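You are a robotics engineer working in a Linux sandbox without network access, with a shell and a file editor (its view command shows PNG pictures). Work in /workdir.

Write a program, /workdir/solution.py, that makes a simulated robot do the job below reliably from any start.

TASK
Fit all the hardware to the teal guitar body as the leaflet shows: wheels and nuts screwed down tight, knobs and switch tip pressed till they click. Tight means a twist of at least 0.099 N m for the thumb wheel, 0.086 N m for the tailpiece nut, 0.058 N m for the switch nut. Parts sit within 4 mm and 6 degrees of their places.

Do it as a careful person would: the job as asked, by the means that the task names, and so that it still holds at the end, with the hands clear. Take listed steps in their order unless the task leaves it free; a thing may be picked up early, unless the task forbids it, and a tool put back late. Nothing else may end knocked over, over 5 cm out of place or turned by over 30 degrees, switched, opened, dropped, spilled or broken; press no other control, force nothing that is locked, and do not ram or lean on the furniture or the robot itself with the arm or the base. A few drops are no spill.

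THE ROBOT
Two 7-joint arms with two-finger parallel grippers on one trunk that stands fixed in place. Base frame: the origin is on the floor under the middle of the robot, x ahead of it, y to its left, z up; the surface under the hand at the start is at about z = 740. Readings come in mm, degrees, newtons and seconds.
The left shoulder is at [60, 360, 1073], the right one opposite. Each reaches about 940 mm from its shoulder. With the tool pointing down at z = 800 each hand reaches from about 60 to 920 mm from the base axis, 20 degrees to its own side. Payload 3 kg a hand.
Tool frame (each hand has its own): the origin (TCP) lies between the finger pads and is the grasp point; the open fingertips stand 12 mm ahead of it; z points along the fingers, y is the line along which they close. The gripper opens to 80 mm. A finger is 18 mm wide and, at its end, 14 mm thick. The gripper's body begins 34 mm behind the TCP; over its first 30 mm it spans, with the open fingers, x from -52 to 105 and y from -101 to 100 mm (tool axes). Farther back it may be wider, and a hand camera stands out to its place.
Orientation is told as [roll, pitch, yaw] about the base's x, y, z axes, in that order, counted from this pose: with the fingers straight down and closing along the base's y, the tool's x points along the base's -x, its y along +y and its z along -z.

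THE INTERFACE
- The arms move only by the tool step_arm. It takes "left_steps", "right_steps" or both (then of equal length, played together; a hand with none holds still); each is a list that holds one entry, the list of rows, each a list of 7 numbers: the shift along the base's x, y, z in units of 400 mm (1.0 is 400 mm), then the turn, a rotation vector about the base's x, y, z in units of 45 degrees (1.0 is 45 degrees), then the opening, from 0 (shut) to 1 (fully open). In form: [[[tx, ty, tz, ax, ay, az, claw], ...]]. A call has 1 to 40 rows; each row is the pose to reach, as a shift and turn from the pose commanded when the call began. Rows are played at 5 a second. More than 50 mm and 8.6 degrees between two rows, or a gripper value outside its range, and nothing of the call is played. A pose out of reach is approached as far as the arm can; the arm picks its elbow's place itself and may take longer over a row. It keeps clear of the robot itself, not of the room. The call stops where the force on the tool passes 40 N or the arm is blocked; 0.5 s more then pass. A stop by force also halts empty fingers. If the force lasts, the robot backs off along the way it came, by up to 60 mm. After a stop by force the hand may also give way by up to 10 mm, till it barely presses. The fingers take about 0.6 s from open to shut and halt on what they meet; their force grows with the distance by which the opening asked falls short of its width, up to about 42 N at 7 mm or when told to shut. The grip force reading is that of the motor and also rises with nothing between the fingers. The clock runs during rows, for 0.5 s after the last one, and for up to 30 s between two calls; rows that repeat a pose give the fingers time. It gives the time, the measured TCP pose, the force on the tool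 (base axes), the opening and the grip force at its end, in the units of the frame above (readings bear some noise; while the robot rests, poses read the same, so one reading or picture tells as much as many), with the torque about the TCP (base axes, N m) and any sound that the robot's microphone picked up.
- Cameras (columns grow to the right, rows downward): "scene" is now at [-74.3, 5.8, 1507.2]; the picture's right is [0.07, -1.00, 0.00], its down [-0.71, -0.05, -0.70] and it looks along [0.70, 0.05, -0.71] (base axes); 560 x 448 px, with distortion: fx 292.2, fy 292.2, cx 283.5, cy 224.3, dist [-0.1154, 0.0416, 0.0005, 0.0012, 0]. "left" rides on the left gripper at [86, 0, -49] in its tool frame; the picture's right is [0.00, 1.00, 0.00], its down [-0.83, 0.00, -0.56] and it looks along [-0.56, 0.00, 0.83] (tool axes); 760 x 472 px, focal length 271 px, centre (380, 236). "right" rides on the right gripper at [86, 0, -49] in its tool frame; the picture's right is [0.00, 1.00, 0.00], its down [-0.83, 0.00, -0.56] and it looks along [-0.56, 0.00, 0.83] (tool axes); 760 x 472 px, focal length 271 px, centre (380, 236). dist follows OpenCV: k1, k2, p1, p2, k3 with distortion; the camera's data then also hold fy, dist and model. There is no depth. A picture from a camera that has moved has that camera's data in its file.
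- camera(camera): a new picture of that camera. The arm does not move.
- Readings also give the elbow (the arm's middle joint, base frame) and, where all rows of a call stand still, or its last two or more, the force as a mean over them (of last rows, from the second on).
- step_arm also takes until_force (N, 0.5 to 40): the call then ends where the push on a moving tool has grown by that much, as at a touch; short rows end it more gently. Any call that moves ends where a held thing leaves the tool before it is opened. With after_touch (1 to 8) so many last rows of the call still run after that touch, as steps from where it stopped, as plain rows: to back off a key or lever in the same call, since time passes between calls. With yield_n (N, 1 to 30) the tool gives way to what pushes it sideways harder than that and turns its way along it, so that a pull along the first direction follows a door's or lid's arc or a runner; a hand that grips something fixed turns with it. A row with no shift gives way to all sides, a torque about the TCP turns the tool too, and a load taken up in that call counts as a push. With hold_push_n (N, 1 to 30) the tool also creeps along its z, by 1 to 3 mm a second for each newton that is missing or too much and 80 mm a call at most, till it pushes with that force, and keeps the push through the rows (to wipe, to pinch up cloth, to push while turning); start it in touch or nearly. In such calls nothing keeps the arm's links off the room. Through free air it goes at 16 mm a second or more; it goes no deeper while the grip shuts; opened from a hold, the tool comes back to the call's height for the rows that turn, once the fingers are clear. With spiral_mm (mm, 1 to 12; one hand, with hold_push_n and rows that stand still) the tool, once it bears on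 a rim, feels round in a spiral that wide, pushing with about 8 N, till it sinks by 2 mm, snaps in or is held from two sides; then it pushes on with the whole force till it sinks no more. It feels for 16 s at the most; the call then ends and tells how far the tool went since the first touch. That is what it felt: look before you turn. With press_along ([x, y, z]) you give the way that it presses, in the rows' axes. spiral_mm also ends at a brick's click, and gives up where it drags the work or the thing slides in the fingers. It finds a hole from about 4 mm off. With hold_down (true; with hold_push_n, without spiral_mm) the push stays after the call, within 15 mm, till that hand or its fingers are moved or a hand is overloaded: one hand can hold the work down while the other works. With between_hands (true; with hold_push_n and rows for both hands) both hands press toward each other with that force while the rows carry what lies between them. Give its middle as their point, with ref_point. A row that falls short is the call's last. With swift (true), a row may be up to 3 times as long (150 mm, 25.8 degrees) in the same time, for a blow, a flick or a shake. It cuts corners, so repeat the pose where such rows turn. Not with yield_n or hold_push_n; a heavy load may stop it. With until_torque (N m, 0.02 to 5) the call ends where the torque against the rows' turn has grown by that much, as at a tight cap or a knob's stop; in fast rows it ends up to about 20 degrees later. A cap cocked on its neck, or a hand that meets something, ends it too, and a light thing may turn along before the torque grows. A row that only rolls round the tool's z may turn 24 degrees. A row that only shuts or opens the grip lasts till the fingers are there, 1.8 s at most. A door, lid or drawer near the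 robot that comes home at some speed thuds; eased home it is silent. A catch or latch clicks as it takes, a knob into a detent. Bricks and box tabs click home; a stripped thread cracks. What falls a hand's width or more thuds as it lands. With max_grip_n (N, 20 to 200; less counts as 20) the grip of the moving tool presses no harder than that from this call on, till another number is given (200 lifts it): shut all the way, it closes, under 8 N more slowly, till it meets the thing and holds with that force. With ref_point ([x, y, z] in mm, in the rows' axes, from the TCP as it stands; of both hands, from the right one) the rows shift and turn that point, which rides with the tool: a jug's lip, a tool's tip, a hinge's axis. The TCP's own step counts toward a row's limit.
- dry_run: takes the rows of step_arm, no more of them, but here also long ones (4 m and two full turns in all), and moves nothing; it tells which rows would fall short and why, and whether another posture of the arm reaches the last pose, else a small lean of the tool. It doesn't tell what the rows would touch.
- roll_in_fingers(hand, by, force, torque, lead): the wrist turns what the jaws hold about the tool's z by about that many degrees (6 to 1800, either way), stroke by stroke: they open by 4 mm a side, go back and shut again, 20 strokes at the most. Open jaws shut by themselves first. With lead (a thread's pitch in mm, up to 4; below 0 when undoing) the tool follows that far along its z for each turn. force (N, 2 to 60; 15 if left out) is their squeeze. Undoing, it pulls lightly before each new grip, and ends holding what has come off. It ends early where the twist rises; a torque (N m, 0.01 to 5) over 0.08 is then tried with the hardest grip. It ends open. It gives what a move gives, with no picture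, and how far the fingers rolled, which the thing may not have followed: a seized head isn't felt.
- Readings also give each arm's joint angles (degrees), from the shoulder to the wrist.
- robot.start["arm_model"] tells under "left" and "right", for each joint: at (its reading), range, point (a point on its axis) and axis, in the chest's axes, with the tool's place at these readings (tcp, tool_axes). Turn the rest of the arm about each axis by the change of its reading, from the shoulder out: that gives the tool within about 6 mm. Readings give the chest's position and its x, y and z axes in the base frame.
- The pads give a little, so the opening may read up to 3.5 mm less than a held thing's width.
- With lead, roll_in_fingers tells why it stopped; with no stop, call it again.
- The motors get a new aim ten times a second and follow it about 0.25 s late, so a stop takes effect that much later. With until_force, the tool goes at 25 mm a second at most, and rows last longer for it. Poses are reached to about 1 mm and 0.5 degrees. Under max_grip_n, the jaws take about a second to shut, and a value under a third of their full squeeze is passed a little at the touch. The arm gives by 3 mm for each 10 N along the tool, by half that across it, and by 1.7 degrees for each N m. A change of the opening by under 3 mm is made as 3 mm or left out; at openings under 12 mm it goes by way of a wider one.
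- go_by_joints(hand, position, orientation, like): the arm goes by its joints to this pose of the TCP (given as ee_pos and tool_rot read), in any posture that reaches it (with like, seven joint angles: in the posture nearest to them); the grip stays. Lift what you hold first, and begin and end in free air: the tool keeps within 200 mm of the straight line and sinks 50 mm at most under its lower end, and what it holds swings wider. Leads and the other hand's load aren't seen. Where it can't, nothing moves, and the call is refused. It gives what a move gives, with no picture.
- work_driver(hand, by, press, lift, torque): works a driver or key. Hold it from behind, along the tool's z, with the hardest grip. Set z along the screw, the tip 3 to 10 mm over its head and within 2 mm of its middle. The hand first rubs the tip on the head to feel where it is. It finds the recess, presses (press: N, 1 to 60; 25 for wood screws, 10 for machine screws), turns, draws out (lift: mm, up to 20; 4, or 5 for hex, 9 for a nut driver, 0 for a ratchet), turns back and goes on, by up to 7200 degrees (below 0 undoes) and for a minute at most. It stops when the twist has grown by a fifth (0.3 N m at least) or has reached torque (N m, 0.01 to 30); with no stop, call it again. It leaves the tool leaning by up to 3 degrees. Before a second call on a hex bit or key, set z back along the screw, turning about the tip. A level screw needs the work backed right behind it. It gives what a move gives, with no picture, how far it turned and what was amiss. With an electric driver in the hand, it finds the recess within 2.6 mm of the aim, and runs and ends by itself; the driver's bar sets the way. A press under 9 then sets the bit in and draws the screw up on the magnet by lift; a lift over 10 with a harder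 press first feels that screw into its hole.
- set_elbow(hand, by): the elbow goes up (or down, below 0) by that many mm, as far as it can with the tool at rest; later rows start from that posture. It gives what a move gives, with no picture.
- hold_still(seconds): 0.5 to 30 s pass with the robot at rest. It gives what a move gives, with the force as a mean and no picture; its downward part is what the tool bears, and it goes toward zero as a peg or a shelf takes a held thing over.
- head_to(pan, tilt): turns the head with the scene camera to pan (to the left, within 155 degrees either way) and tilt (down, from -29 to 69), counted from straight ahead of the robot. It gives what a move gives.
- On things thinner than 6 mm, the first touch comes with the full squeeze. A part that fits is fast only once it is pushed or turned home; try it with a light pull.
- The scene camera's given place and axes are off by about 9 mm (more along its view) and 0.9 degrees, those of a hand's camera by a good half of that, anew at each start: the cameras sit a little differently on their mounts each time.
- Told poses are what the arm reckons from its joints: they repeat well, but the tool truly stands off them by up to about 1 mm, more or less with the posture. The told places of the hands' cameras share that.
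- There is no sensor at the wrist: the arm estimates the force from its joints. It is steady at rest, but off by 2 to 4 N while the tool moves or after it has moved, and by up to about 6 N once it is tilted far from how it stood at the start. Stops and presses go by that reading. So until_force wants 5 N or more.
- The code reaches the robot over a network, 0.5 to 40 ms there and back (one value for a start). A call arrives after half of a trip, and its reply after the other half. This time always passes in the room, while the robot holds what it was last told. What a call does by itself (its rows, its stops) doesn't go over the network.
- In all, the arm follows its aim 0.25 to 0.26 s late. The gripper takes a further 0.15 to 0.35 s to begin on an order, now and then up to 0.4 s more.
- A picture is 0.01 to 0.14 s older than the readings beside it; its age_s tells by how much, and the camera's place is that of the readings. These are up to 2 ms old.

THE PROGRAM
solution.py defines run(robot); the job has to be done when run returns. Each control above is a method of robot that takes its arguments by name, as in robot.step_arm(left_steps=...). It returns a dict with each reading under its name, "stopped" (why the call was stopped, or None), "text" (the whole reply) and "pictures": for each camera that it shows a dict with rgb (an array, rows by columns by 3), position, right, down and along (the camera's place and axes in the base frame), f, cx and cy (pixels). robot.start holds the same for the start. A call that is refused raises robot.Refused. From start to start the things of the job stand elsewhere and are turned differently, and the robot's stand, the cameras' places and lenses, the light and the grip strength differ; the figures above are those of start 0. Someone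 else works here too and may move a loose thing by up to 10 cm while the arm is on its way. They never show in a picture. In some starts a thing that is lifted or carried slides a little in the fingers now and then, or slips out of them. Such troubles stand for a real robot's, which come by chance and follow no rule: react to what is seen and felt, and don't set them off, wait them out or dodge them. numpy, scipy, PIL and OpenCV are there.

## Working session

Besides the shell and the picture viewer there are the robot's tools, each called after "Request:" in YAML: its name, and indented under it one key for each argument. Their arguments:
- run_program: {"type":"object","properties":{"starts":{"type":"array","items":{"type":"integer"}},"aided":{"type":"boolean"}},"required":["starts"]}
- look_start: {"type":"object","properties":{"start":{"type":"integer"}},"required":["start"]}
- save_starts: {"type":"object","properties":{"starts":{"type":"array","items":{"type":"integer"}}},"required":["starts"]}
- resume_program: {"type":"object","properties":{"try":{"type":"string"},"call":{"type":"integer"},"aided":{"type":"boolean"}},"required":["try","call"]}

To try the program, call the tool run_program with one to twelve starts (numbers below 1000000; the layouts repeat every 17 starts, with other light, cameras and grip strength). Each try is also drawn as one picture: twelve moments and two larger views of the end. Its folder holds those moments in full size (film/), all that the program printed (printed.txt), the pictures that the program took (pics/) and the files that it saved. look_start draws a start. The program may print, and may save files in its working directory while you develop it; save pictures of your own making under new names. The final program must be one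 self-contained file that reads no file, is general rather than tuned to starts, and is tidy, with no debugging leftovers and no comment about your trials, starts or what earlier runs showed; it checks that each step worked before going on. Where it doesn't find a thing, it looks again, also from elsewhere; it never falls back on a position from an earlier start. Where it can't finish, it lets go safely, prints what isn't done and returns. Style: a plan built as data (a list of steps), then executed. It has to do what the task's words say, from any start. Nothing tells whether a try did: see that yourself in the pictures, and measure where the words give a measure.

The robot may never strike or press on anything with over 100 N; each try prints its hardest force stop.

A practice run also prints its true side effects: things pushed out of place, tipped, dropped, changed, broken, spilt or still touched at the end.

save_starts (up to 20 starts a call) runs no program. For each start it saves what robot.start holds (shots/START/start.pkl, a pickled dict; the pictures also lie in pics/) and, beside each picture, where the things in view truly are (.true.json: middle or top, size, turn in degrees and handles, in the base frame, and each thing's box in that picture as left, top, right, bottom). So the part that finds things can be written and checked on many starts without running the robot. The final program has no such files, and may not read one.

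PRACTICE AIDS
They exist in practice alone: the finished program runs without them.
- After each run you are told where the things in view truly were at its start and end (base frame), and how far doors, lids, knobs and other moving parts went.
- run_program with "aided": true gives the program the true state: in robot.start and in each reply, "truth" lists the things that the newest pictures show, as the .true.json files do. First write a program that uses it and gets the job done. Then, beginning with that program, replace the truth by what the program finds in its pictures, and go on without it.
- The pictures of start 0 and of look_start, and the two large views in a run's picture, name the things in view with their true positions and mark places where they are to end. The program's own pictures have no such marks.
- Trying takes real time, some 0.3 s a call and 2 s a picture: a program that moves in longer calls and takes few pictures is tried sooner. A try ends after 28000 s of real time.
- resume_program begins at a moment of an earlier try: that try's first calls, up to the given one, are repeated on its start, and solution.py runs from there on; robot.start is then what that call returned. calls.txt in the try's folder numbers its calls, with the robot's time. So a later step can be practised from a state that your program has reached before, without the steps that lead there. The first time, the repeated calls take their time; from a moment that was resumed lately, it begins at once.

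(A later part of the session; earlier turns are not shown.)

```bash
cd /workdir; cat src/00_head.py src/10_geometry.py src/20_model.py
```

```text
"""Fits the hardware to the guitar body as the leaflet shows.

Lengths are in mm, angles in degrees, forces in N and twists in N m.
"""
import contextlib
import copy
import functools
import itertools
from dataclasses import dataclass, field, replace

import cv2
import numpy as np
from scipy import ndimage
from scipy.interpolate import CubicSpline
from scipy.spatial.transform import Rotation

# ---------------------------------------------------------------------------------------------
# Poses and solids
# ---------------------------------------------------------------------------------------------


def pose(at=(0, 0, 0), yaw=0.0, pitch=0.0):
    """The 4 x 4 pose at a point, pitched about y and then turned about z."""
    cy, sy = np.cos(np.radians(yaw)), np.sin(np.radians(yaw))
    cp, sp = np.cos(np.radians(pitch)), np.sin(np.radians(pitch))
    return np.array([[cy * cp, -sy, cy * sp, at[0]], [sy * cp, cy, sy * sp, at[1]],
                     [-sp, 0, cp, at[2]], [0, 0, 0, 1.0]])


def nudge(step):
    """The pose of a shift and a rotation vector."""
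    result = pose(step[:3])
    result[:3, :3] = Rotation.from_rotvec(step[3:6], degrees=True).as_matrix()
    return result


def tool_pose(aim):
    """The tool's pose at an aim (x, y, z, yaw, pitch). A positive pitch raises the camera's side."""
    return pose(aim[:3], *aim[3:]) * (-1, 1, -1, 1)


def aim_of(tool):
    return np.r_[tool[:3, 3], heading(tool), np.degrees(np.arctan2(tool[2, 0], -tool[2, 2]))]


def between(aims, stride, swing):
    """The stations after the first aim, at most a stride and a swing apart, along straight legs."""
    stations = []
    for a, b in zip(aims, aims[1:]):
        count = int(max(np.linalg.norm((b - a)[:3]) / stride, np.linalg.norm((b - a)[3:]) / swing)) + 1
        stations += list(np.linspace(a, b, count + 1)[1:])
    return stations


def carry(frame, points):
    """Points given in a frame, told in its parent."""
    return np.asarray(points, float) @ frame[:3, :3].T + frame[:3, 3]


def within(frame, points):
    """Points given in a frame's parent, told in the frame."""
    return (np.asarray(points, float) - frame[:3, 3]) @ frame[:3, :3]


def heading(frame):
    return np.degrees(np.arctan2(-frame[0, 1], frame[1, 1]))


def wrap(angle, period=360.0):
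    return (angle + period / 2) % period - period / 2


def apart(a, b):
    """The level distance between two points."""
    return float(np.hypot(a[0] - b[0], a[1] - b[1]))


def line(a, b, spacing=3.0):
    """Points along a straight edge, and its direction at each."""
    a, b = np.asarray(a, float), np.asarray(b, float)
    length = np.linalg.norm(b - a)
    count = max(2, round(length / spacing))
    share = (np.arange(count)[:, None] + 0.5) / count
    return np.hstack([a + (b - a) * share, np.tile((b - a) / length, (count, 1))])


def circle(x, y, z, radius):
    turn = np.linspace(0, 2 * np.pi, max(10, round(2.6 * radius)), endpoint=False)
    cos, sin = np.cos(turn), np.sin(turn)
    return np.c_[x + radius * cos, y + radius * sin, z + 0 * cos, -sin, cos, 0 * cos]


def rectangle(x, y, z, length, width, spacing=3.0):
    corners = [(x + a * length / 2, y + b * width / 2, z) for a, b in ((-1, -1), (1, -1), (1, 1), (-1, 1))]
    return np.vstack([line(corners[i - 1], corners[i], spacing) for i in range(4)])


def loop(corners, spacing=2.5):
    """Points evenly spread round a closed polygon, and its direction at each."""
    sides = np.roll(corners, -1, axis=0) - corners
    lengths = np.linalg.norm(sides, axis=1)
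    starts = np.cumsum(lengths) - lengths
    stations = np.arange(spacing / 2, lengths.sum(), spacing)
    side = np.searchsorted(starts, stations, side='right') - 1
    ways = sides[side] / lengths[side, None]
    return np.hstack([corners[side] + ways * (stations - starts[side])[:, None], ways])


def moved(frame, edges):
    """Edge points (place and direction) given in a frame, told in its parent."""
    return np.hstack([carry(frame, edges[:, :3]), edges[:, 3:] @ frame[:3, :3].T])


class Solid:
    """A box (size along x, y and z) or a drum (diameter, height) that stands on its frame.

    From the height `shoulder` up it narrows, by `inset` all round. Marks are edges on its top.
    """

    def __init__(self, size, frame=None, shoulder=0.0, inset=0.0, marks=()):
        self.size, self.shoulder, self.inset, self.marks = size, shoulder, inset, marks
        self.frame = np.eye(4) if frame is None else frame
        self.round, self.height = len(size) == 2, size[-1]
        self.half = np.array([size[0], size[-2], size[-1]]) / 2

    def placed(self, frame):
        result = copy.copy(self)
        result.frame = frame @ self.frame
        return result

    def rim(self, z, inset=0.0):
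        x, y = self.half[:2] - inset
        return circle(0, 0, z, x) if self.round else rectangle(0, 0, z, 2 * x, 2 * y)

    def corners(self):
        turn = np.linspace(0, 2 * np.pi, 32, endpoint=False)
        unit = np.c_[np.cos(turn), np.sin(turn)] if self.round else np.array([(1, 1), (1, -1), (-1, 1), (-1, -1)])
        return np.vstack([np.c_[unit * (self.half[:2] - inset), np.full(len(unit), z)]
                          for z, inset in ((0, 0), (self.shoulder, 0), (self.height, self.inset))])

    def edges(self, eye):
        """The edges seen from the eye: the outline, the creases within it and the marks."""
        eye = within(self.frame, eye)
        sight = (0, 0, self.half[2]) - eye
        sight /= np.linalg.norm(sight)
        corners = self.corners()
        flat = (corners - eye) / ((corners - eye) @ sight)[:, None] @ np.linalg.svd(sight[None])[2][1:].T
        hull = corners[cv2.convexHull(flat.astype(np.float32), returnPoints=False)[:, 0]]
        creases, marks = np.zeros((2, 0, 6))
        for z, inset, seen, extra in ((0, 0, eye[2] < 0, ()), (self.height, self.inset, eye[2] > self.height, self.marks)):
            if seen:
                rim = self.rim(z, inset)
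                creases = rim[rim[:, 4] * (eye[0] - rim[:, 0]) > rim[:, 3] * (eye[1] - rim[:, 1])]
                marks = np.vstack([marks, *extra])
        return [moved(self.frame, edges) for edges in (loop(hull), creases, marks)]

    def hides(self, points, eye, margin=-0.3):
        """Which of the points lie behind or within the solid, grown by the margin."""
        start = within(self.frame, points) - [0, 0, self.half[2]]
        way = within(self.frame, eye) - [0, 0, self.half[2]] - start
        way = np.where(np.abs(way) < 1e-9, 1e-9, way)
        half = self.half + margin
        ends = np.sort([(-half - start) / way, (half - start) / way], axis=0)
        enter, leave = np.maximum(ends[0].max(1), 0), np.minimum(ends[1].min(1), 1)
        hidden = enter < leave
        if self.round:
            nearest = np.clip(-(start * way)[:, :2].sum(1) / (way[:, :2] ** 2).sum(1), enter, leave)
            hidden &= np.linalg.norm((start + nearest[:, None] * way)[:, :2], axis=1) < half[0]
        return hidden

    def distance(self, points):
        """How far the points are from the solid; negative within it."""
        local = np.abs(within(self.frame, points) - [0, 0, self.half[2]])
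        if self.round:
            return outside_by(np.c_[np.hypot(local[:, 0], local[:, 1]), local[:, 2]] - self.half[1:])
        return outside_by(local - self.half)

    def surface(self, spacing):
        """Points spread over its faces."""
        axes = [np.linspace(-half, half, int(2 * half / spacing) + 2) for half in self.half]
        points = np.stack(np.meshgrid(*axes), -1).reshape(-1, 3)
        points = points[np.isclose(np.abs(points), self.half).any(1)]
        if self.round:
            points[:, :2] *= (np.abs(points[:, :2]).max(1) / (np.hypot(*points[:, :2].T) + 1e-9))[:, None]
        return carry(self.frame, points + (0, 0, self.half[2]))


def outside_by(beyond):
    """The signed distances of points that lie by these amounts beyond faces at right angles."""
    return np.linalg.norm(np.maximum(beyond, 0), axis=1) + np.minimum(beyond.max(1), 0)


def span(x, y, z):
    """The box between the given bounds."""
    return Solid((abs(x[1] - x[0]), abs(y[1] - y[0]), abs(z[1] - z[0])), pose((np.mean(x), np.mean(y), min(z))))


def unhidden(edges, eye, solids, margin=-0.3):
    for solid in solids:
        edges = edges[~solid.hides(edges[:, :3], eye, margin)]
    return edges


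# ---------------------------------------------------------------------------------------------
# The robot's hand, the body and the hardware
# ---------------------------------------------------------------------------------------------

TABLE, BODY_TOP = 740.0, 782.0
HAND_CAMERA = np.array([[0, -0.8273, -0.5618, 86], [1, 0, 0, 0], [0, -0.5618, 0.8273, -49], [0, 0, 0, 1]])
MOUNT_SPREAD = (3, 3, 3, 0.5, 0.5, 0.5)
EDGE_STRENGTH = 0.4
FINGERTIP, FINGER_WIDTH = 12.2, 18.0
PALM = [span((-23, 23), (-101, 101), (-95, -37)), span((-52, -23), (-18, 18), (-88, -45)),
        span((23, 85), (-8, 8), (-88, -58)), span((-12, 12), (-12, 12), (-25, 0)).placed(HAND_CAMERA),
        span((-28, 28), (-95, 95), (-160, -95)), Solid((92, 188), pose((0, 0, -292)))]


def finger_solids(gap, tip=10.0):
    return [span((-9, 9), (side * (gap / 2 + inner), side * (gap / 2 + outer)), z) for side in (1, -1)
            for inner, outer, z in ((0, 14, (-6, tip)), (8, 22, (-16, -6)), (0, 26, (-40, -16)))]


@functools.lru_cache(maxsize=None)
def hand_points(gap):
    """Points spread over the hand, in the tool's frame."""
    return np.vstack([solid.surface(6) for solid in finger_solids(gap, FINGERTIP)]
                     + [solid.surface(10) for solid in PALM])


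def fingers_below(pitch):
    """How far the fingers reach below the TCP."""
    return FINGERTIP * np.cos(np.radians(pitch)) + FINGER_WIDTH / 2 * abs(np.sin(np.radians(pitch)))


def pad_edges(gap):
    """The edges of the dark finger pads that the hand's camera sees, in the tool's frame."""
    lines = (((8.8, 9.35, 7), (8.8, 9.35, -4)), ((8.8, 2, 9.45), (8.8, 13, 9.45)),
             ((8.8, 1.5, -5.7), (8.8, 7.5, -5.7)), ((-8.8, 1.5, -5.7), (-8.8, 7, -5.7)),
             ((6, 8.1, -6), (-6, 8.1, -6)))
    return np.vstack([line(*[(x, side * (gap / 2 + y), z) for x, y, z in ends], spacing=1.5)
                      for side in (1, -1) for ends in lines])


# The body's frame lies on its top face, in the middle of the bridge cavity, with x toward the neck.
POSTS, STUDS, SWITCH = ((-55, 37), (-55, -37)), ((-107, 41), (-107, -41)), (125, 86)
INNER_SHAFTS, OUTER_SHAFTS = ((-33, -96), (-111, -88)), ((-76.6, -124.7), (-151, -100))
CONTOUR = np.array([
    (179.5, 28.5), (175.0, 50.0), (180.5, 73.2), (192.8, 87.8), (196.6, 98.7), (187.4, 114.2),
    (161.0, 119.0), (124.8, 118.7), (92.5, 109.8), (63.0, 103.3), (33.2, 108.9), (-6.7, 124.8),
    (-47.0, 139.1), (-87.0, 147.3), (-126.8, 140.4), (-155.5, 124.5), (-175.2, 90.4), (-184.9, 50.2),
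    (-187.8, 0.0), (-184.8, -50.1), (-175.4, -90.4), (-156.2, -126.4), (-127.1, -143.2), (-87.0, -149.8),
    (-47.0, -141.2), (-7.2, -126.4), (32.9, -109.8), (63.0, -102.6), (92.6, -109.0), (129.0, -114.3),
    (156.8, -109.7), (170.3, -94.1), (161.5, -73.8), (157.5, -58.0), (165.9, -42.7), (175.5, -27.7)])
RECESSES = np.vstack([rectangle(0, 0, 0, 40, 72), rectangle(82, 0, 0, 40, 72), line((125, -25, 0), (125, 25, 0)),
                      line((125, 27, 0), (170, 27, 0)), line((125, -27, 0), (170, -27, 0))])
POCKETS = [span((-20, 20), (-36, 36), (-16, 40)), span((62, 102), (-36, 36), (-16, 40)), span((125, 209), (-27, 27), (-16, 40))]
BULK = [span(x, y, (TABLE - BODY_TOP, -1.5)) for x, y in (
    ((-180, -20), (-120, 115)), ((20, 62), (-36, 36)), ((102, 125), (-36, 36)), ((-20, 160), (36, 105)), ((-20, 160), (-105, -36)))]
FITTINGS = [Solid(size, pose((*at, 0))) for places, sizes in (
    (POSTS, ((12, 2.5), (5, 26))), (STUDS, ((16, 2.5), (8, 24))), ((SWITCH,), ((12, 11), (3.6, 28))),
    (INNER_SHAFTS + OUTER_SHAFTS, ((12, 2.5), (5.7, 14)))) for at in places for size in sizes]


def smooth_contour():
    run_length = np.r_[0, np.cumsum(np.linalg.norm(np.diff(CONTOUR, axis=0), axis=1))]
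    spline, stations = CubicSpline(run_length, np.c_[CONTOUR, np.full(len(CONTOUR), -1.6)]), np.arange(0, run_length[-1], 7)
    return np.hstack([spline(stations), spline(stations, 1)])


OUTLINE = smooth_contour()
OFF_OUTLINE = np.array([[-cv2.pointPolygonTest(OUTLINE[:, :2].astype(np.float32), (x, y), True)
                         for y in range(-300, 301, 4)] for x in range(-300, 301, 4)])

# The leaflet's frame lies on the table under the middle of its lower edge. It leans back by 30 degrees.
LEAFLET_FACE = pose((0, 0, 6), pitch=30)
LEAFLET_EDGES = moved(LEAFLET_FACE, np.vstack(
    [line((0, -202, z), (0, 202, z), 12) for z in (0, 96, 183, 271, 297)]
    + [line((0, y, z), (0, y, 271), 8) for y, z in ((-210, 0), (-101, 96), (0, 8), (101, 96), (210, 0))]))

# The ways a colour may look, as bounds on log ratios to the surroundings. Gold tops may glare white.
COLOURS = {
    'black': [{'darkest': (-9, -0.45), 'warmth': (-9, 0.15)}],
    'gold': [{'warmth': (0.3, 9), 'redness': (-9, 0.25)},
             {'top': (0.25, 9), 'darkest': (-0.45, 9), 'top warmth': (-9, 0.05)}],
    'cream': [{'top': (0.12, 9), 'warmth': (-9, 0.27)}],
    'chrome': [{'top': (-0.45, 9), 'warmth': (-9, 0.17)}],
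    'orange': [{'redness': (0.38, 9)}]}


@dataclass(frozen=True, eq=False)
class Kind:
    """A kind of part. Its frame lies in the middle of its underside, with y along its length.

    `hold` is the TCP's height over its underside, `stand` the height of the stand that it may
    lie on, and `tilt` the way it is laid out: upright (0), on its side (90) or upside down (180).
    `spots` (x, y, z, radius) are a blind hole or poles, which tell its top from its underside.
    """
    name: str
    solid: Solid
    colour: str
    hold: float = 13.0
    stand: float = 0.0
    tilt: int = 0
    spots: tuple = ()

    @property
    def long(self):
        """Whether it is too long to go between the fingers lengthwise."""
        return self.solid.size[-2] > 72

    @property
    def may_tip(self):
        """Whether it can come to lie on its side, and be righted from there."""
        return not self.long and self.solid.height > 4

    def extent(self, tilt):
        """Its size along x, y and z when it is tipped about y."""
        return 2 * self.solid.half[::-1 if tilt == 90 else 1]

    def rest(self, tilt):
        """Its frame when it is tipped about y, in the level frame under its middle."""
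        return pose((0, 0, self.extent(tilt)[2] / 2), pitch=tilt) @ pose((0, 0, -self.solid.height / 2))

    def lying(self, tilt, at=(0, 0, 0), yaw=0.0):
        return Part(self, pose(at, yaw) @ self.rest(tilt), tilt)


def pierced(size, radius, places=((0, 0),), **shape):
    return Solid(size, marks=[circle(x, y, size[-1], radius) for x, y in places], **shape)


POLES = list(itertools.product((-9, 9), np.linspace(-25, 25, 6)))
POLE_SPOTS = tuple((x, y, 30, 2.4) for x, y in POLES)
KNOB = Solid((24.5, 16), shoulder=7, inset=1.1)
TAILPIECE = Kind('tailpiece', pierced((17.8, 103.7, 11.8), 4.75, ((0, -41), (0, 41))), 'gold')
BRIDGE = Kind('bridge', pierced((14, 91.7, 9.5), 3.2, ((0, -37), (0, 37))), 'gold')
BLACK_PICKUP = Kind('black pickup', pierced((37.3, 69.3, 30), 2.4, POLES, shoulder=29, inset=0.8), 'black', 31,
                    spots=POLE_SPOTS)
GOLD_PICKUP = Kind('gold pickup', Solid((37.3, 69.3, 30), shoulder=29, inset=0.8), 'gold', 31, spots=POLE_SPOTS)
PICKUP_RING = Kind('pickup ring', Solid((49.3, 89.3, 8), marks=[rectangle(0, 0, 8, 40, 72)]), 'cream', 14.5)
WHEEL = Kind('thumb wheel', pierced((21.6, 8), 2.8), 'gold')
TAILPIECE_NUT = Kind('tailpiece nut', pierced((21.6, 10.7), 4.3), 'black')
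SWITCH_RING = Kind('switch ring', pierced((36, 2), 6.55), 'cream', 8, stand=18)
SWITCH_NUT = Kind('switch nut', pierced((20, 8), 6.2), 'chrome')
SWITCH_TIP = Kind('switch tip', Solid((12, 18), shoulder=14.5, inset=2), 'orange', tilt=90, spots=((0, 0, 0, 2.1),))
CREAM_KNOB = Kind('cream knob', KNOB, 'cream', 16, spots=((0, 0, 0, 3.1),))
BLACK_KNOB = Kind('black knob', KNOB, 'black', 16, spots=((0, 0, 0, 3.1),))
KINDS = (TAILPIECE, BRIDGE, BLACK_PICKUP, GOLD_PICKUP, PICKUP_RING, WHEEL, TAILPIECE_NUT, SWITCH_RING,
         SWITCH_NUT, SWITCH_TIP, CREAM_KNOB, BLACK_KNOB)


@dataclass(frozen=True, eq=False)
class Step:
    """Puts a part at its place on the body, and screws or presses it home if that is asked.

    The heights are of the part's underside over the body's top: where it meets what it goes
    over or into (`entry`), where it comes to rest by itself (`start`) and where it is home (`seat`).
    """
    kind: Kind
    place: tuple
    entry: float
    start: float
    seat: float
    finish: str = 'rest'
    lead: float = 0.0
    tight: float = 0.0

    def frame(self, height, yaw=0.0):
        return pose((*self.place, height), yaw)


PLAN = [
    Step(TAILPIECE, (-107, 0), 24, 3, 3),
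    *(Step(WHEEL, post, 26, 7.4, 2.5, 'screw', lead=0.8, tight=0.099) for post in POSTS),
    Step(BRIDGE, (-55, 0), 26, 10.5, 10.5),
    *(Step(TAILPIECE_NUT, stud, 24, 22.2, 14.7, 'screw', lead=1.25, tight=0.086) for stud in STUDS),
    Step(BLACK_PICKUP, (0, 0), 0, -16, -16),
    Step(GOLD_PICKUP, (82, 0), 0, -16, -16),
    Step(PICKUP_RING, (0, 0), 14, 0, 0),
    Step(PICKUP_RING, (82, 0), 14, 0, 0),
    Step(SWITCH_RING, SWITCH, 11, 0, 0),
    Step(SWITCH_NUT, SWITCH, 11, 8, 2, 'screw', lead=1.0, tight=0.058),
    Step(SWITCH_TIP, SWITCH, 28, 22, 16.5, 'press'),
    *(Step(CREAM_KNOB, shaft, 15, 4.5, 3, 'press') for shaft in INNER_SHAFTS),
    *(Step(BLACK_KNOB, shaft, 15, 4.5, 3, 'press') for shaft in OUTER_SHAFTS)]
```

```bash
cd /workdir; cat src/30_view.py src/40_find.py
```

```text
# ---------------------------------------------------------------------------------------------
# Pictures, and fitting edges to them
# ---------------------------------------------------------------------------------------------


class View:
    """A picture with its camera's pose. A hand's picture also knows the tool's pose and opening."""

    def __init__(self, picture, tcp=None, gap=0.0, mount=np.zeros(6)):
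        self.picture, self.gap = picture, gap
        self.camera = pose(picture['position'])
        self.camera[:3, :3] = np.transpose([picture['right'], picture['down'], picture['along']])
        self.blinds = []
        if tcp is not None:
            self.tool = self.camera @ np.linalg.inv(HAND_CAMERA)
            self.tool[:3, 3] = tcp
            self.blinds = [solid.placed(self.tool) for solid in finger_solids(gap)]
            self.remount(mount)
        self.tones = np.log(np.asarray(picture['rgb'], np.float32) + 12)

    def remount(self, mount):
        self.camera = self.tool @ HAND_CAMERA @ nudge(mount)

    def structure(self):
        """The picture's structure tensor, which tells the strength and the direction of its edges."""
        bright = cv2.GaussianBlur(np.exp(self.tones / 2), (0, 0), 0.7)
        du, dv = (cv2.Sobel(bright, -1, *order, scale=1 / 8) for order in ((1, 0), (0, 1)))
        return cv2.GaussianBlur(np.dstack([(du * du).sum(2), (du * dv).sum(2), (dv * dv).sum(2)]), (0, 0), 0.8)

    @property
    def eye(self):
        return self.camera[:3, 3]

    def project(self, points):
        local = within(self.camera, points)
        flat = local[..., :2] / np.maximum(local[..., 2:], 1e-3)
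        if 'dist' in self.picture:
            square = (flat ** 2).sum(-1, keepdims=True)
            flat = flat * (1 + self.picture['dist'][0] * square + self.picture['dist'][1] * square ** 2)
        focal = self.picture['f'], self.picture.get('fy', self.picture['f'])
        return np.clip(flat * focal + (self.picture['cx'] - 0.5, self.picture['cy'] - 0.5), -1e4, 1e4)

    def frames(self, points):
        """Which of the points lie within the picture."""
        pixels = self.project(points)
        return ((pixels > 4) & (pixels < np.array(self.tones.shape[1::-1]) - 5)).all(-1)

    def shows(self, points):
        """Which of the points lie within the picture, clear of the fingers and what they hold."""
        seen = self.frames(points)
        for solid in self.blinds:
            seen &= ~solid.hides(points, self.eye, 1.5)
        return seen

    def sample(self, pixels, image=None):
        """The log colours (or the values of another image) at an array of rows of pixels."""
        return cv2.remap(self.tones if image is None else image, pixels.astype(np.float32), None,
                         cv2.INTER_LINEAR, borderMode=cv2.BORDER_REPLICATE)

    def across(self, edges):
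        """The pixels of edge points, and the unit normals of the edges there."""
        pixels = self.project(edges[:, :3])
        along = self.project(edges[:, :3] + 0.05 * edges[:, 3:]) - pixels
        return pixels, along[:, ::-1] * (-1, 1) / (np.linalg.norm(along, axis=1, keepdims=True) + 1e-12)

    def find_edges(self, pixels, normals, reach):
        """For each pixel, the offset along its normal to the likeliest edge, and that edge's strength."""
        offsets = np.arange(-reach - 2, reach + 2.01, 0.25)
        probes = pixels[:, None] + offsets[:, None] * normals[:, None]
        along = normals[:, None, ::-1] * (-1, 1)
        profile = np.sqrt(np.exp(np.mean([self.sample(probes + k * along) for k in (-1, 0, 1)], axis=0)))
        slope = np.linalg.norm(ndimage.gaussian_filter1d(profile, 2.5, axis=1, order=1), axis=2) * 4
        before, middle, after, offsets = slope[:, :-2], slope[:, 1:-1], slope[:, 2:], offsets[1:-1]
        peaks = (middle > before) & (middle >= after) & (np.abs(offsets) <= reach)
        best = np.arange(len(pixels)), (peaks * np.sqrt(middle) * np.exp(-0.5 * (offsets / reach) ** 2)).argmax(1)
        shift = 0.5 * (before - after)[best] / ((before - 2 * middle + after)[best] - 1e-9)
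        return offsets[best[1]] + 0.25 * np.clip(shift, -1, 1), middle[best] * peaks[best]

    def support(self, edges, slack=1.3):
        """For each edge point, how clearly the picture shows an edge there, from 0 to 1."""
        if not len(edges):
            return np.zeros(0)
        offset, strength = self.find_edges(*self.across(edges), 2.0)
        return np.clip(strength / EDGE_STRENGTH - 0.25, 0, 1) * np.exp(-0.5 * (offset / slack) ** 2)


def fit_edges(sightings, spread, reaches):
    """Finds the parameters, near zero and of the given spread, that lay edges best on pictures.

    sightings(x) lists (view, edges, place); place(x) sets the view's camera and gives the edges' frame.
    """
    x, weights = np.zeros(len(spread)), 1 / np.square(spread)
    for reach in reaches:
        normal_matrix, pull = np.diag(weights), -weights * x
        for view, edges, place in sightings(x):
            if len(edges) < 3:
                continue
            shifted = [view.project(carry(place(x + step), edges[:, :3])) for step in 0.01 * np.eye(len(x))]
            pixels, normals = view.across(moved(place(x), edges))
            slopes = ((np.array(shifted) - pixels) * normals).sum(2).T / 0.01
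            offset, strength = view.find_edges(pixels, normals, reach)
            trust = np.clip(strength / EDGE_STRENGTH - 0.25, 0, 1.5) / (1 + (offset / (0.25 * reach + 0.15)) ** 2)
            normal_matrix += slopes.T @ (slopes * trust[:, None])
            pull += slopes.T @ (trust * offset)
        x = x + np.linalg.solve(normal_matrix, pull)
    return x


# ---------------------------------------------------------------------------------------------
# Finding things
# ---------------------------------------------------------------------------------------------


def level_grid(centre, half, cell, z):
    x, y = (np.arange(c - h, c + h + cell / 2, cell) for c, h in zip(centre, np.broadcast_to(half, 2)))
    return np.stack(np.meshgrid(x, y, [z], indexing='ij'), -1)[:, :, 0]


def edge_responses(view, grid):
    """For each of eight directions, how clearly an edge runs that way at each point of a level grid."""
    pixels = view.project(grid).astype(np.float32)
    uu, uv, vv = np.moveaxis(view.sample(pixels, view.structure), 2, 0)
    per_x, per_y = np.gradient(pixels, axis=(0, 1))
    seen, responses = view.frames(grid), []
    for turn in np.arange(8, dtype=np.float32) * np.pi / 8:
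        u, v = np.moveaxis(per_x * np.cos(turn) + per_y * np.sin(turn), 2, 0)
        along = np.abs(uu * u * u + 2 * uv * u * v + vv * v * v) / (u * u + v * v + 1e-9)
        response = (np.sqrt(np.abs(uu + vv - along)) - 1.3 * np.sqrt(along)) / EDGE_STRENGTH
        responses.append(np.where(seen, np.clip(response, 0, 1), 0.2).astype(np.float32))
    return responses


def match_level(view, edges, centre, half, z, yaws, cell):
    """Slides level edges over the plane at z. Gives the grid, and per cell the best score and its yaw."""
    border = int(np.linalg.norm(edges[:, :2], axis=1).max() / cell) + 2
    grid = level_grid(centre, np.asarray(half) + border * cell, cell, z)
    responses = {height: edge_responses(view, grid + (0, 0, height)) for height in set(edges[:, 2])}
    grid = grid[border:-border, border:-border]
    best, best_yaw = np.zeros((2, *grid.shape[:2]), np.float32)
    for yaw in yaws:
        turned, score = moved(pose(yaw=yaw), edges), np.zeros_like(best)
        ways = np.round(np.arctan2(turned[:, 4], turned[:, 3]) * 8 / np.pi).astype(int) % 8
        for (i, j), height, way in zip(np.round(turned[:, :2] / cell).astype(int) + border, edges[:, 2], ways):
            score += responses[height][way][i:i + score.shape[0], j:j + score.shape[1]]
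        best_yaw[score > best] = yaw
        best = np.maximum(best, score)
    return grid, best / len(edges), best_yaw


def shifted(frame, x):
    """The frame moved by x, y and z, and turned about its own upright by the yaw."""
    result = pose(yaw=x[3]) @ frame
    result[:3, 3] = frame[:3, 3] + x[:3]
    return result


def is_teal(tones):
    return tones[..., 1:].min(-1) - tones[..., 0] > 0.25


def spot_teal(view):
    """Roughly where the body lies: the middle of the largest teal patch on the plane of its top."""
    grid = level_grid((600, 0), (450, 700), 5, BODY_TOP)
    teal = is_teal(view.sample(view.project(grid))) & view.frames(grid)
    labels, count = ndimage.label(ndimage.binary_opening(teal, iterations=2))
    areas = np.bincount(labels.ravel())[1:] * 25
    return grid[labels == areas.argmax() + 1].mean(0) if count and areas.max() > 25000 else None


class Body:
    """The guitar body. `parts` are the solids of the parts that are fitted, `doubtful` of one that may be."""

    def __init__(self, frame):
        self.frame, self.parts, self.doubtful = frame, {}, []

    @property
    def solids(self):
        """What stands on its top."""
        return [solid.placed(self.frame) for solid in (*FITTINGS, *self.parts.values())]

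    @property
    def bulk(self):
        return [solid.placed(self.frame) for solid in BULK]

    def pocket_at(self, point):
        """The pocket that the point lies in or over, or None."""
        pockets = (pocket.placed(self.frame) for pocket in POCKETS)
        return next((pocket for pocket in pockets if pocket.distance(point[None])[0] < 0), None)

    def room(self, points):
        """How far the points are from its wood. Room over its top and its pockets' floors counts tenfold."""
        rooms = [outside_by(np.c_[self.off_outline(points), 10 * (points[:, 2] - BODY_TOP)])]
        for pocket in POCKETS:
            local = within(self.frame @ pocket.frame, points)
            rooms.append(np.c_[pocket.half[:2] - np.abs(local[:, :2]), 10 * local[:, 2]].min(1))
        return np.max(rooms, axis=0)

    def gap_to(self, points):
        """How near the points come to its wood, to what stands on it or to the table; negative within those."""
        wood = self.room(points).min()
        return min(wood / 10, points[:, 2].min() - TABLE, *(solid.distance(points).min() for solid in self.solids))

    def off_outline(self, points):
        """How far the points lie outside its outline, seen from above."""
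        cells = (within(self.frame, points)[:, :2] + 300) / 4
        return ndimage.map_coordinates(OFF_OUTLINE, cells.T, order=1, mode='nearest')

    def edges(self, view, frame):
        """The edges of the body and of the round parts on it that the view would show, were it at that frame."""
        eye = within(frame, view.eye)
        far = OUTLINE[:, 4] * (eye[0] - OUTLINE[:, 0]) + 10 < OUTLINE[:, 3] * (eye[1] - OUTLINE[:, 1])
        own = np.vstack([RECESSES, OUTLINE[far]] + [solid.edges(eye)[0] for solid in FITTINGS])
        parts = [*self.parts.values(), *self.doubtful]
        edges = np.vstack([unhidden(own, eye, parts, 1.5)]
                          + [solid.edges(eye)[0][::2] for solid in self.parts.values() if solid.round])
        edges = edges[view.shows(carry(frame, edges[:, :3]))]
        return unhidden(edges, eye, FITTINGS + parts)

    def track(self, view, guess):
        """The frame near the guess that fits the view, and the share of its edges found there."""
        fits = []
        for offset in ((0, 0), (4, 0), (-4, 0), (0, 4), (0, -4)):
            start = guess @ pose((*offset, 0))
            place = functools.partial(shifted, start)
            frame = place(fit_edges(lambda x: [(view, self.edges(view, place(x)), place)],
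                                    (5, 5, 0.3, 3), (8, 6, 4, 3, 2, 1.5)))
            support = view.support(moved(frame, self.edges(view, frame)))
            fits.append((frame, support.sum() / max(len(support), 60)))
            if fits[-1][1] > 0.7:
                break
        return max(fits, key=lambda fit: fit[1])

    def search(self, view, centre, half, yaws):
        """The best frame in a square of the plane and among the yaws, and the share of its edges found."""
        grid, score, yaw = match_level(view, np.vstack([RECESSES[::2], OUTLINE]), centre, half, BODY_TOP, yaws, 2.0)
        best = np.unravel_index(score.argmax(), score.shape)
        return self.track(view, pose(grid[best], yaw[best]))


def pad_sightings(views, mount):
    for view in views:
        def on_tool(x, view=view):
            view.remount(mount + x[:6])
            return view.tool
        yield view, pad_edges(view.gap), on_tool


def mount_from_pads(views):
    """How a camera sits on its mount, from where it sees the dark pads beside the white fingers."""
    shifts = np.array(list(itertools.product(range(-14, 15), range(-14, 15), range(-26, 27, 2))), float)
    pairs = [((8.8, 11.8, z), (8.8, 6.5, z), 0.7) for z in (7, 2, -3)]
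    pairs += [((x, 11, -8), (x, 5, -6), 0.7) for x in (4, -4)]
    pairs += [((8.8, y, 12), (8.8, y, 7.5), 0.3) for y in (4, 7)]
    score = 0
    for view, side, (light, dark, cap) in itertools.product(views, (1, -1), pairs):
        local = within(HAND_CAMERA, (np.array([light, dark]) + (0, view.gap / 2, 0)) * (1, side, 1))
        local = local[:, None] - shifts
        pixels = local[..., :2] / local[..., 2:] * view.picture['f'] + (view.picture['cx'], view.picture['cy'])
        step = -np.diff(view.sample(pixels - 0.5).mean(2), axis=0)[0]
        score = score + np.minimum(step if cap > 0.5 else np.abs(step), cap)
    mount = np.r_[shifts[np.argmax(score)], 0, 0, 0]
    return mount + fit_edges(lambda x: pad_sightings(views, mount), MOUNT_SPREAD, (5, 4, 3, 2, 2))


def calibrate(views, body, mount):
    """Refines a camera's mount on the pads and the body. Gives it, and the share of edges found."""
    def sightings(x):
        yield from pad_sightings(views, mount)
        for view in views:
            def on_body(x, view=view):
                view.remount(mount + x[:6])
                return shifted(body.frame, x[6:])
            yield view, body.edges(view, on_body(x))[::2], on_body
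    x = fit_edges(sightings, MOUNT_SPREAD + (4, 4, 0.6, 2), (12, 10, 8, 6, 5, 4, 3, 2, 1.5, 1.5))
    share = min(view.support(moved(place(x), edges)).mean() for view, edges, place in sightings(x))
    body.frame = shifted(body.frame, x[6:])
    return mount + x[:6], share
```

```bash
cd /workdir; cat src/45_parts.py src/47_room.py
```

```text
@dataclass(eq=False)
class Part:
    """A part at a frame. `tilt` is the way it lies, or will lie once it is put down.

    One that is `askew` has come to rest on or against other things.
    """
    kind: Kind
    frame: np.ndarray
    tilt: int = 0
    score: float = 1.0
    askew: bool = False

    @property
    def ground(self):
        """The frame under its middle, which is level unless it is askew."""
        return self.frame @ np.linalg.inv(self.kind.rest(self.tilt))

    @property
    def on_stand(self):
        return self.kind.stand and abs(self.ground[2, 3] - TABLE - self.kind.stand) < 1.2

    @property
    def on_body(self):
        return self.ground[2, 3] > TABLE + 10 and not self.on_stand

    @property
    def top(self):
        return self.ground[2, 3] + self.kind.extent(self.tilt)[2]

    @property
    def turns(self):
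        """The period of its yaw as it lies, or 0 where the yaw doesn't matter."""
        return 360 if self.tilt == 90 else 0 if self.kind.solid.round else 180

    @property
    def reversed(self):
        """The same shape at the same place, with its top and its underside exchanged."""
        return replace(self.kind.lying(180 - self.tilt, self.ground[:3, 3], heading(self.ground) + 180), score=self.score)

    @property
    def solid(self):
        return self.kind.solid.placed(self.frame)

    @property
    def outer_points(self):
        """Points along its outer edges."""
        solid = self.kind.solid
        return carry(self.frame, np.vstack([solid.rim(0), solid.rim(solid.height, solid.inset)])[:, :3])

    @property
    def middle(self):
        return carry(self.frame, (0, 0, self.kind.solid.height / 2))

    @property
    def width(self):
        """Its size along the y of the frame that it is given in: between the fingers, for a held part."""
        return 2 * self.kind.solid.half[np.abs(self.frame[1, :3]).argmax()]

    def edges(self, view, screens=()):
        """The outline, creases and marks that the view would show of it."""
        return [unhidden(edges[view.shows(edges[:, :3])], view.eye, screens, 1.0)
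                for edges in self.solid.edges(view.eye)]


def refine(part, views, screens=(), reaches=(4, 3, 2, 1.5), spread=None):
    """The part, shifted and turned about its middle till its edges fit the views.

    Unless it is askew or a spread is given for the shift and the turn, it stays on its support.
    """
    centre = pose(part.middle, heading(part.frame))

    def place(x):
        return centre @ nudge(x) @ np.linalg.inv(centre) @ part.frame

    def sightings(x):
        for view in views:
            edges = np.vstack(replace(part, frame=place(x)).edges(view, screens))
            yield view, moved(np.linalg.inv(place(x)), edges), place
    free = (5, 5, 6, 20, 20, 15) if part.askew else (3, 3, 0.2, 0.01, 0.01, 6 if part.turns else 0.01)
    return replace(part, frame=place(fit_edges(sightings, spread or free, reaches)))


def colour_at(view, edges, teal_counts):
    """The median log colour at the points, or None if there are none."""
    if not len(edges):
        return None
    tones = view.sample(view.project(edges[None, :, :3]))[0]
    return np.median(tones if teal_counts or is_teal(tones).all() else tones[~is_teal(tones)], axis=0)


def colour_match(part, view):
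    """How well the part's top and sides, against what lies round it, have its colour; from 0 to 1.

    On the body, which has colours of its own, a part that isn't orange only has to stand out.
    """
    solid = part.solid
    sides = moved(solid.frame, solid.rim(0.4 * solid.height, 0.2))
    sides = sides[~solid.hides(sides[:, :3], view.eye, -0.5)]
    around = moved(solid.frame, solid.rim(0, -9))
    around = around[~solid.hides(around[:, :3], view.eye, 3)]
    top = moved(solid.frame, solid.rim(solid.height, solid.inset + 2))
    top, sides, around = (colour_at(view, edges, part.on_body) for edges in (top, sides, around))
    red, green, blue = (np.array([top, top if sides is None else sides]) - (0 if around is None else around)).T
    if part.on_body and part.kind.colour != 'orange':
        return 0.0 if is_teal(top) else min(np.abs([red, green, blue]).max() / 0.3, 1)
    light = (red + green + blue) / 3
    tints = {'top': light[0], 'darkest': light.min(), 'redness': (red - green).max(),
             'warmth': (red - blue).max(), 'top warmth': (red - blue)[0]}
    return max(np.prod([np.clip(min(tints[tint] - low, high - tints[tint]) / 0.15 + 1, 0, 1)
                        for tint, (low, high) in look.items()]) for look in COLOURS[part.kind.colour])


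def shape_match(part, view, screens=()):
    """How well the view shows the part's edges, from 0 to 1, and what share of its outline is in sight.

    The short edges of a box count as much as its long ones.
    """
    outline, creases, marks = part.edges(view, screens)
    groups = [(outline, 3), (creases, 1), (marks, 2)]
    if not part.solid.round:
        sides = np.vstack([outline, creases])
        long = np.abs(sides[:, 3:] @ part.frame[:3, 1]) > 0.9
        groups = [(sides[long], 2), (sides[~long], 2), (marks, 2)]
    groups = [(view.support(edges, 0.7 if part.solid.round else 1.2).mean(), weight)
              for edges, weight in groups if len(edges) > 3]
    match = sum(support * weight for support, weight in groups) / max(1, sum(weight for _, weight in groups))
    return match, len(outline) / len(part.solid.edges(view.eye)[0])


def spot_contrast(part, view):
    """How much the part's spots stand out from the face round them, were it lying that way."""
    contrasts = []
    for x, y, z, radius in part.kind.spots:
        probes = np.vstack([circle(x, y, z, 0.25 * radius), circle(x, y, z, radius + 1.3)])[:, :3]
        shifts = level_grid((0, 0), 1.8, 0.6, 0).reshape(-1, 1, 3)
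        tones = view.sample(view.project(carry(part.frame, probes + shifts)))
        middle, (low, high) = tones[:, :10].mean(1), np.percentile(tones[:, 10:], (10, 90), axis=1)
        contrasts.append(np.maximum(low - middle, middle - high).max())
    return float(np.percentile(contrasts, 75))


def appraise(part, views, screens=()):
    """The part with its score: how surely the views show it there. Near views count most."""
    scores, weights = [0.0], [1e-9]
    for view in views:
        match, share = shape_match(part, view, screens)
        if share > 0.5:
            scores.append(match * colour_match(part, view))
            weights.append((300 * share / np.linalg.norm(view.eye - part.middle)) ** 3)
    return replace(part, score=float(np.average(scores, weights=weights)))


def propose(view, model, centre, half, base):
    """Places on the level `base` at which the view may show a part that lies like the model."""
    solid, (x, y, z) = model.kind.solid, model.kind.extent(model.tilt)
    if model.tilt == 90:
        edges = np.vstack([rectangle(0, 0, height, x, y) for height in ((z / 2,) if solid.round else (0, z))])
    else:
        edges = np.vstack([solid.rim(z, solid.inset), solid.rim(0), *(solid.marks if len(solid.marks) < 3 else ())])
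    cell, yaws = (1.25, range(0, model.turns // 2 or 1, 15)) if solid.round else (2.0, range(0, 180, 3))
    grid, score, yaw = match_level(view, edges[::1 + len(edges) // 90], centre, half, base, yaws, cell)
    peaks = np.argwhere((score == ndimage.maximum_filter(score, 7)) & (score > 0.35))
    for i, j in sorted(peaks, key=lambda peak: -score[tuple(peak)]):
        for flip in range(0, model.turns or 1, 180):
            yield model.kind.lying(model.tilt, (*grid[i, j, :2], base), yaw[i, j] + flip)


def find_parts(views, models, centre, half, base, allowed, screens=()):
    """The parts like these models that the views may show on the level `base`, or on their stands."""
    for model, view in itertools.product(models, views):
        for level in {base, base + model.kind.stand}:
            likely = (part for part in propose(view, model, centre, half, level) if allowed(part)
                      and view.shows(part.middle[None])[0] and colour_match(part, view) > 0.3)
            for part in itertools.islice(likely, 8):
                yield appraise(refine(refine(part, [view], screens, (3, 2)), views, screens, (2, 1.5)), views, screens)


def find_askew(views, kind, body, allowed):
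    """The parts of a kind that the views may show leaning on the body or on what stands on it."""
    screens, seeds = body.bulk + body.solids, []
    for tilt, level, view in itertools.product((0, 90) if kind.may_tip else (0,), (-20, -8, 3, 12, 21), views):
        likely = (part for part in propose(view, kind.lying(tilt), body.frame[:2, 3], (190, 220), BODY_TOP + level)
                  if body.off_outline(part.middle[None])[0] < 30 and colour_match(part, view) > 0.3
                  and body.gap_to(part.middle[None]) > -2)
        seeds += [appraise(refine(replace(part, askew=True), views, screens, (8, 6, 4)), views, screens)
                  for part in itertools.islice(likely, 6)]
    for seed in sorted(seeds, key=lambda part: -part.score)[:8]:
        for lean in ((0, 0), (20, 0), (-20, 0), (0, 25), (0, -25)):
            guess = replace(seed, frame=seed.frame @ nudge((0, 0, 0, *lean, 0)))
            guess.frame[:3, 3] += seed.middle - guess.middle
            part = appraise(refine(guess, views, screens, (8, 6, 5, 4, 3, 2, 1.5)), views, screens)
            if allowed(part):
                yield replace(part, score=0.9 * part.score)


def likeliest(parts, wanted):
    """The parts that are likely enough, best first, each at a place of its own.

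    A part beyond the wanted kinds has to be the likelier.
    """
    chosen = []
    for part in sorted(parts, key=lambda part: -part.score):
        surplus = [other.kind for other in chosen].count(part.kind) >= wanted.count(part.kind)
        if part.score > (0.6 if surplus else 0.35) and not any(overlap(part, other) for other in chosen):
            chosen.append(part)
    return chosen


def overlap(a, b):
    """Whether two parts would take up the same room, seen from above."""
    return any(p.solid.distance(np.r_[q.middle[:2], p.middle[2]][None])[0] < 0.7 * q.kind.solid.half[0]
               for p, q in ((a, b), (b, a)))


def find_table_front(views, body):
    """The x of the table's front edge: the last long, straight edge before the body. None if unseen."""
    grid = level_grid((body.frame[0, 3] - 270, body.frame[1, 3]), (150, 560), 1.5, TABLE)
    beside = np.abs(grid[0, :, 1] - body.frame[1, 3]) > 230
    along_y = np.max([edge_responses(view, grid)[4] for view in views], axis=0)[:, beside].mean(1)
    rows = np.flatnonzero(along_y > 0.7)
    return grid[rows[-1], 0, 0] - 2 if len(rows) else None


def find_table_side(views, front, middle, sign):
    """The y at which the table ends on that side of the middle, or at which it leaves the arms' reach."""
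    grid = level_grid((front + 260, middle + sign * 480), (240, 100), 1.5, TABLE)[:, ::sign]
    along_x = np.max([edge_responses(view, grid)[0] for view in views], axis=0).mean(0)
    return grid[0, np.append(np.flatnonzero(along_x > 0.85), -1)[0], 1]


def find_leaflet(views, wall, body):
    """The frame of the leaflet that leans before the wall, and the share of its edges found."""
    places = level_grid((wall - 210, body.frame[1, 3]), (70, 280), 4, TABLE).reshape(-1, 1, 3)
    edges, trials = LEAFLET_EDGES[::3], []
    for yaw in range(-8, 9, 2):
        turned, score = moved(pose(yaw=yaw), edges), 0
        for view in views:
            pixels = view.project(places + turned[:, :3])
            u, v = np.moveaxis(view.project(places + turned[:, :3] + turned[:, 3:]) - pixels, 2, 0)
            uu, uv, vv = np.moveaxis(view.sample(pixels, view.structure), 2, 0)
            along = np.abs(uu * u * u + 2 * uv * u * v + vv * v * v) / (u * u + v * v + 1e-9)
            response = np.clip((np.sqrt(np.abs(uu + vv - along)) - 1.3 * np.sqrt(along)) / EDGE_STRENGTH * 2, 0, 1)
            score = score + np.where(view.frames(places + turned[:, :3]), response, 0.2).mean(1)
        trials.append((score.max(), yaw, places[score.argmax(), 0]))
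    _, yaw, place = max(trials, key=lambda trial: trial[0])
    guess = pose(place, yaw)

    def sightings(x):
        for view in views:
            edges = LEAFLET_EDGES[view.shows(carry(shifted(guess, x), LEAFLET_EDGES[:, :3]))]
            yield view, edges, lambda x: shifted(guess, x)
    x = fit_edges(sightings, (5, 5, 0.5, 2), (4, 3, 2, 2))
    support = np.concatenate([view.support(moved(place(x), edges)) for view, edges, place in sightings(x)])
    return shifted(guess, x), support.sum() / max(len(support), 150)
```

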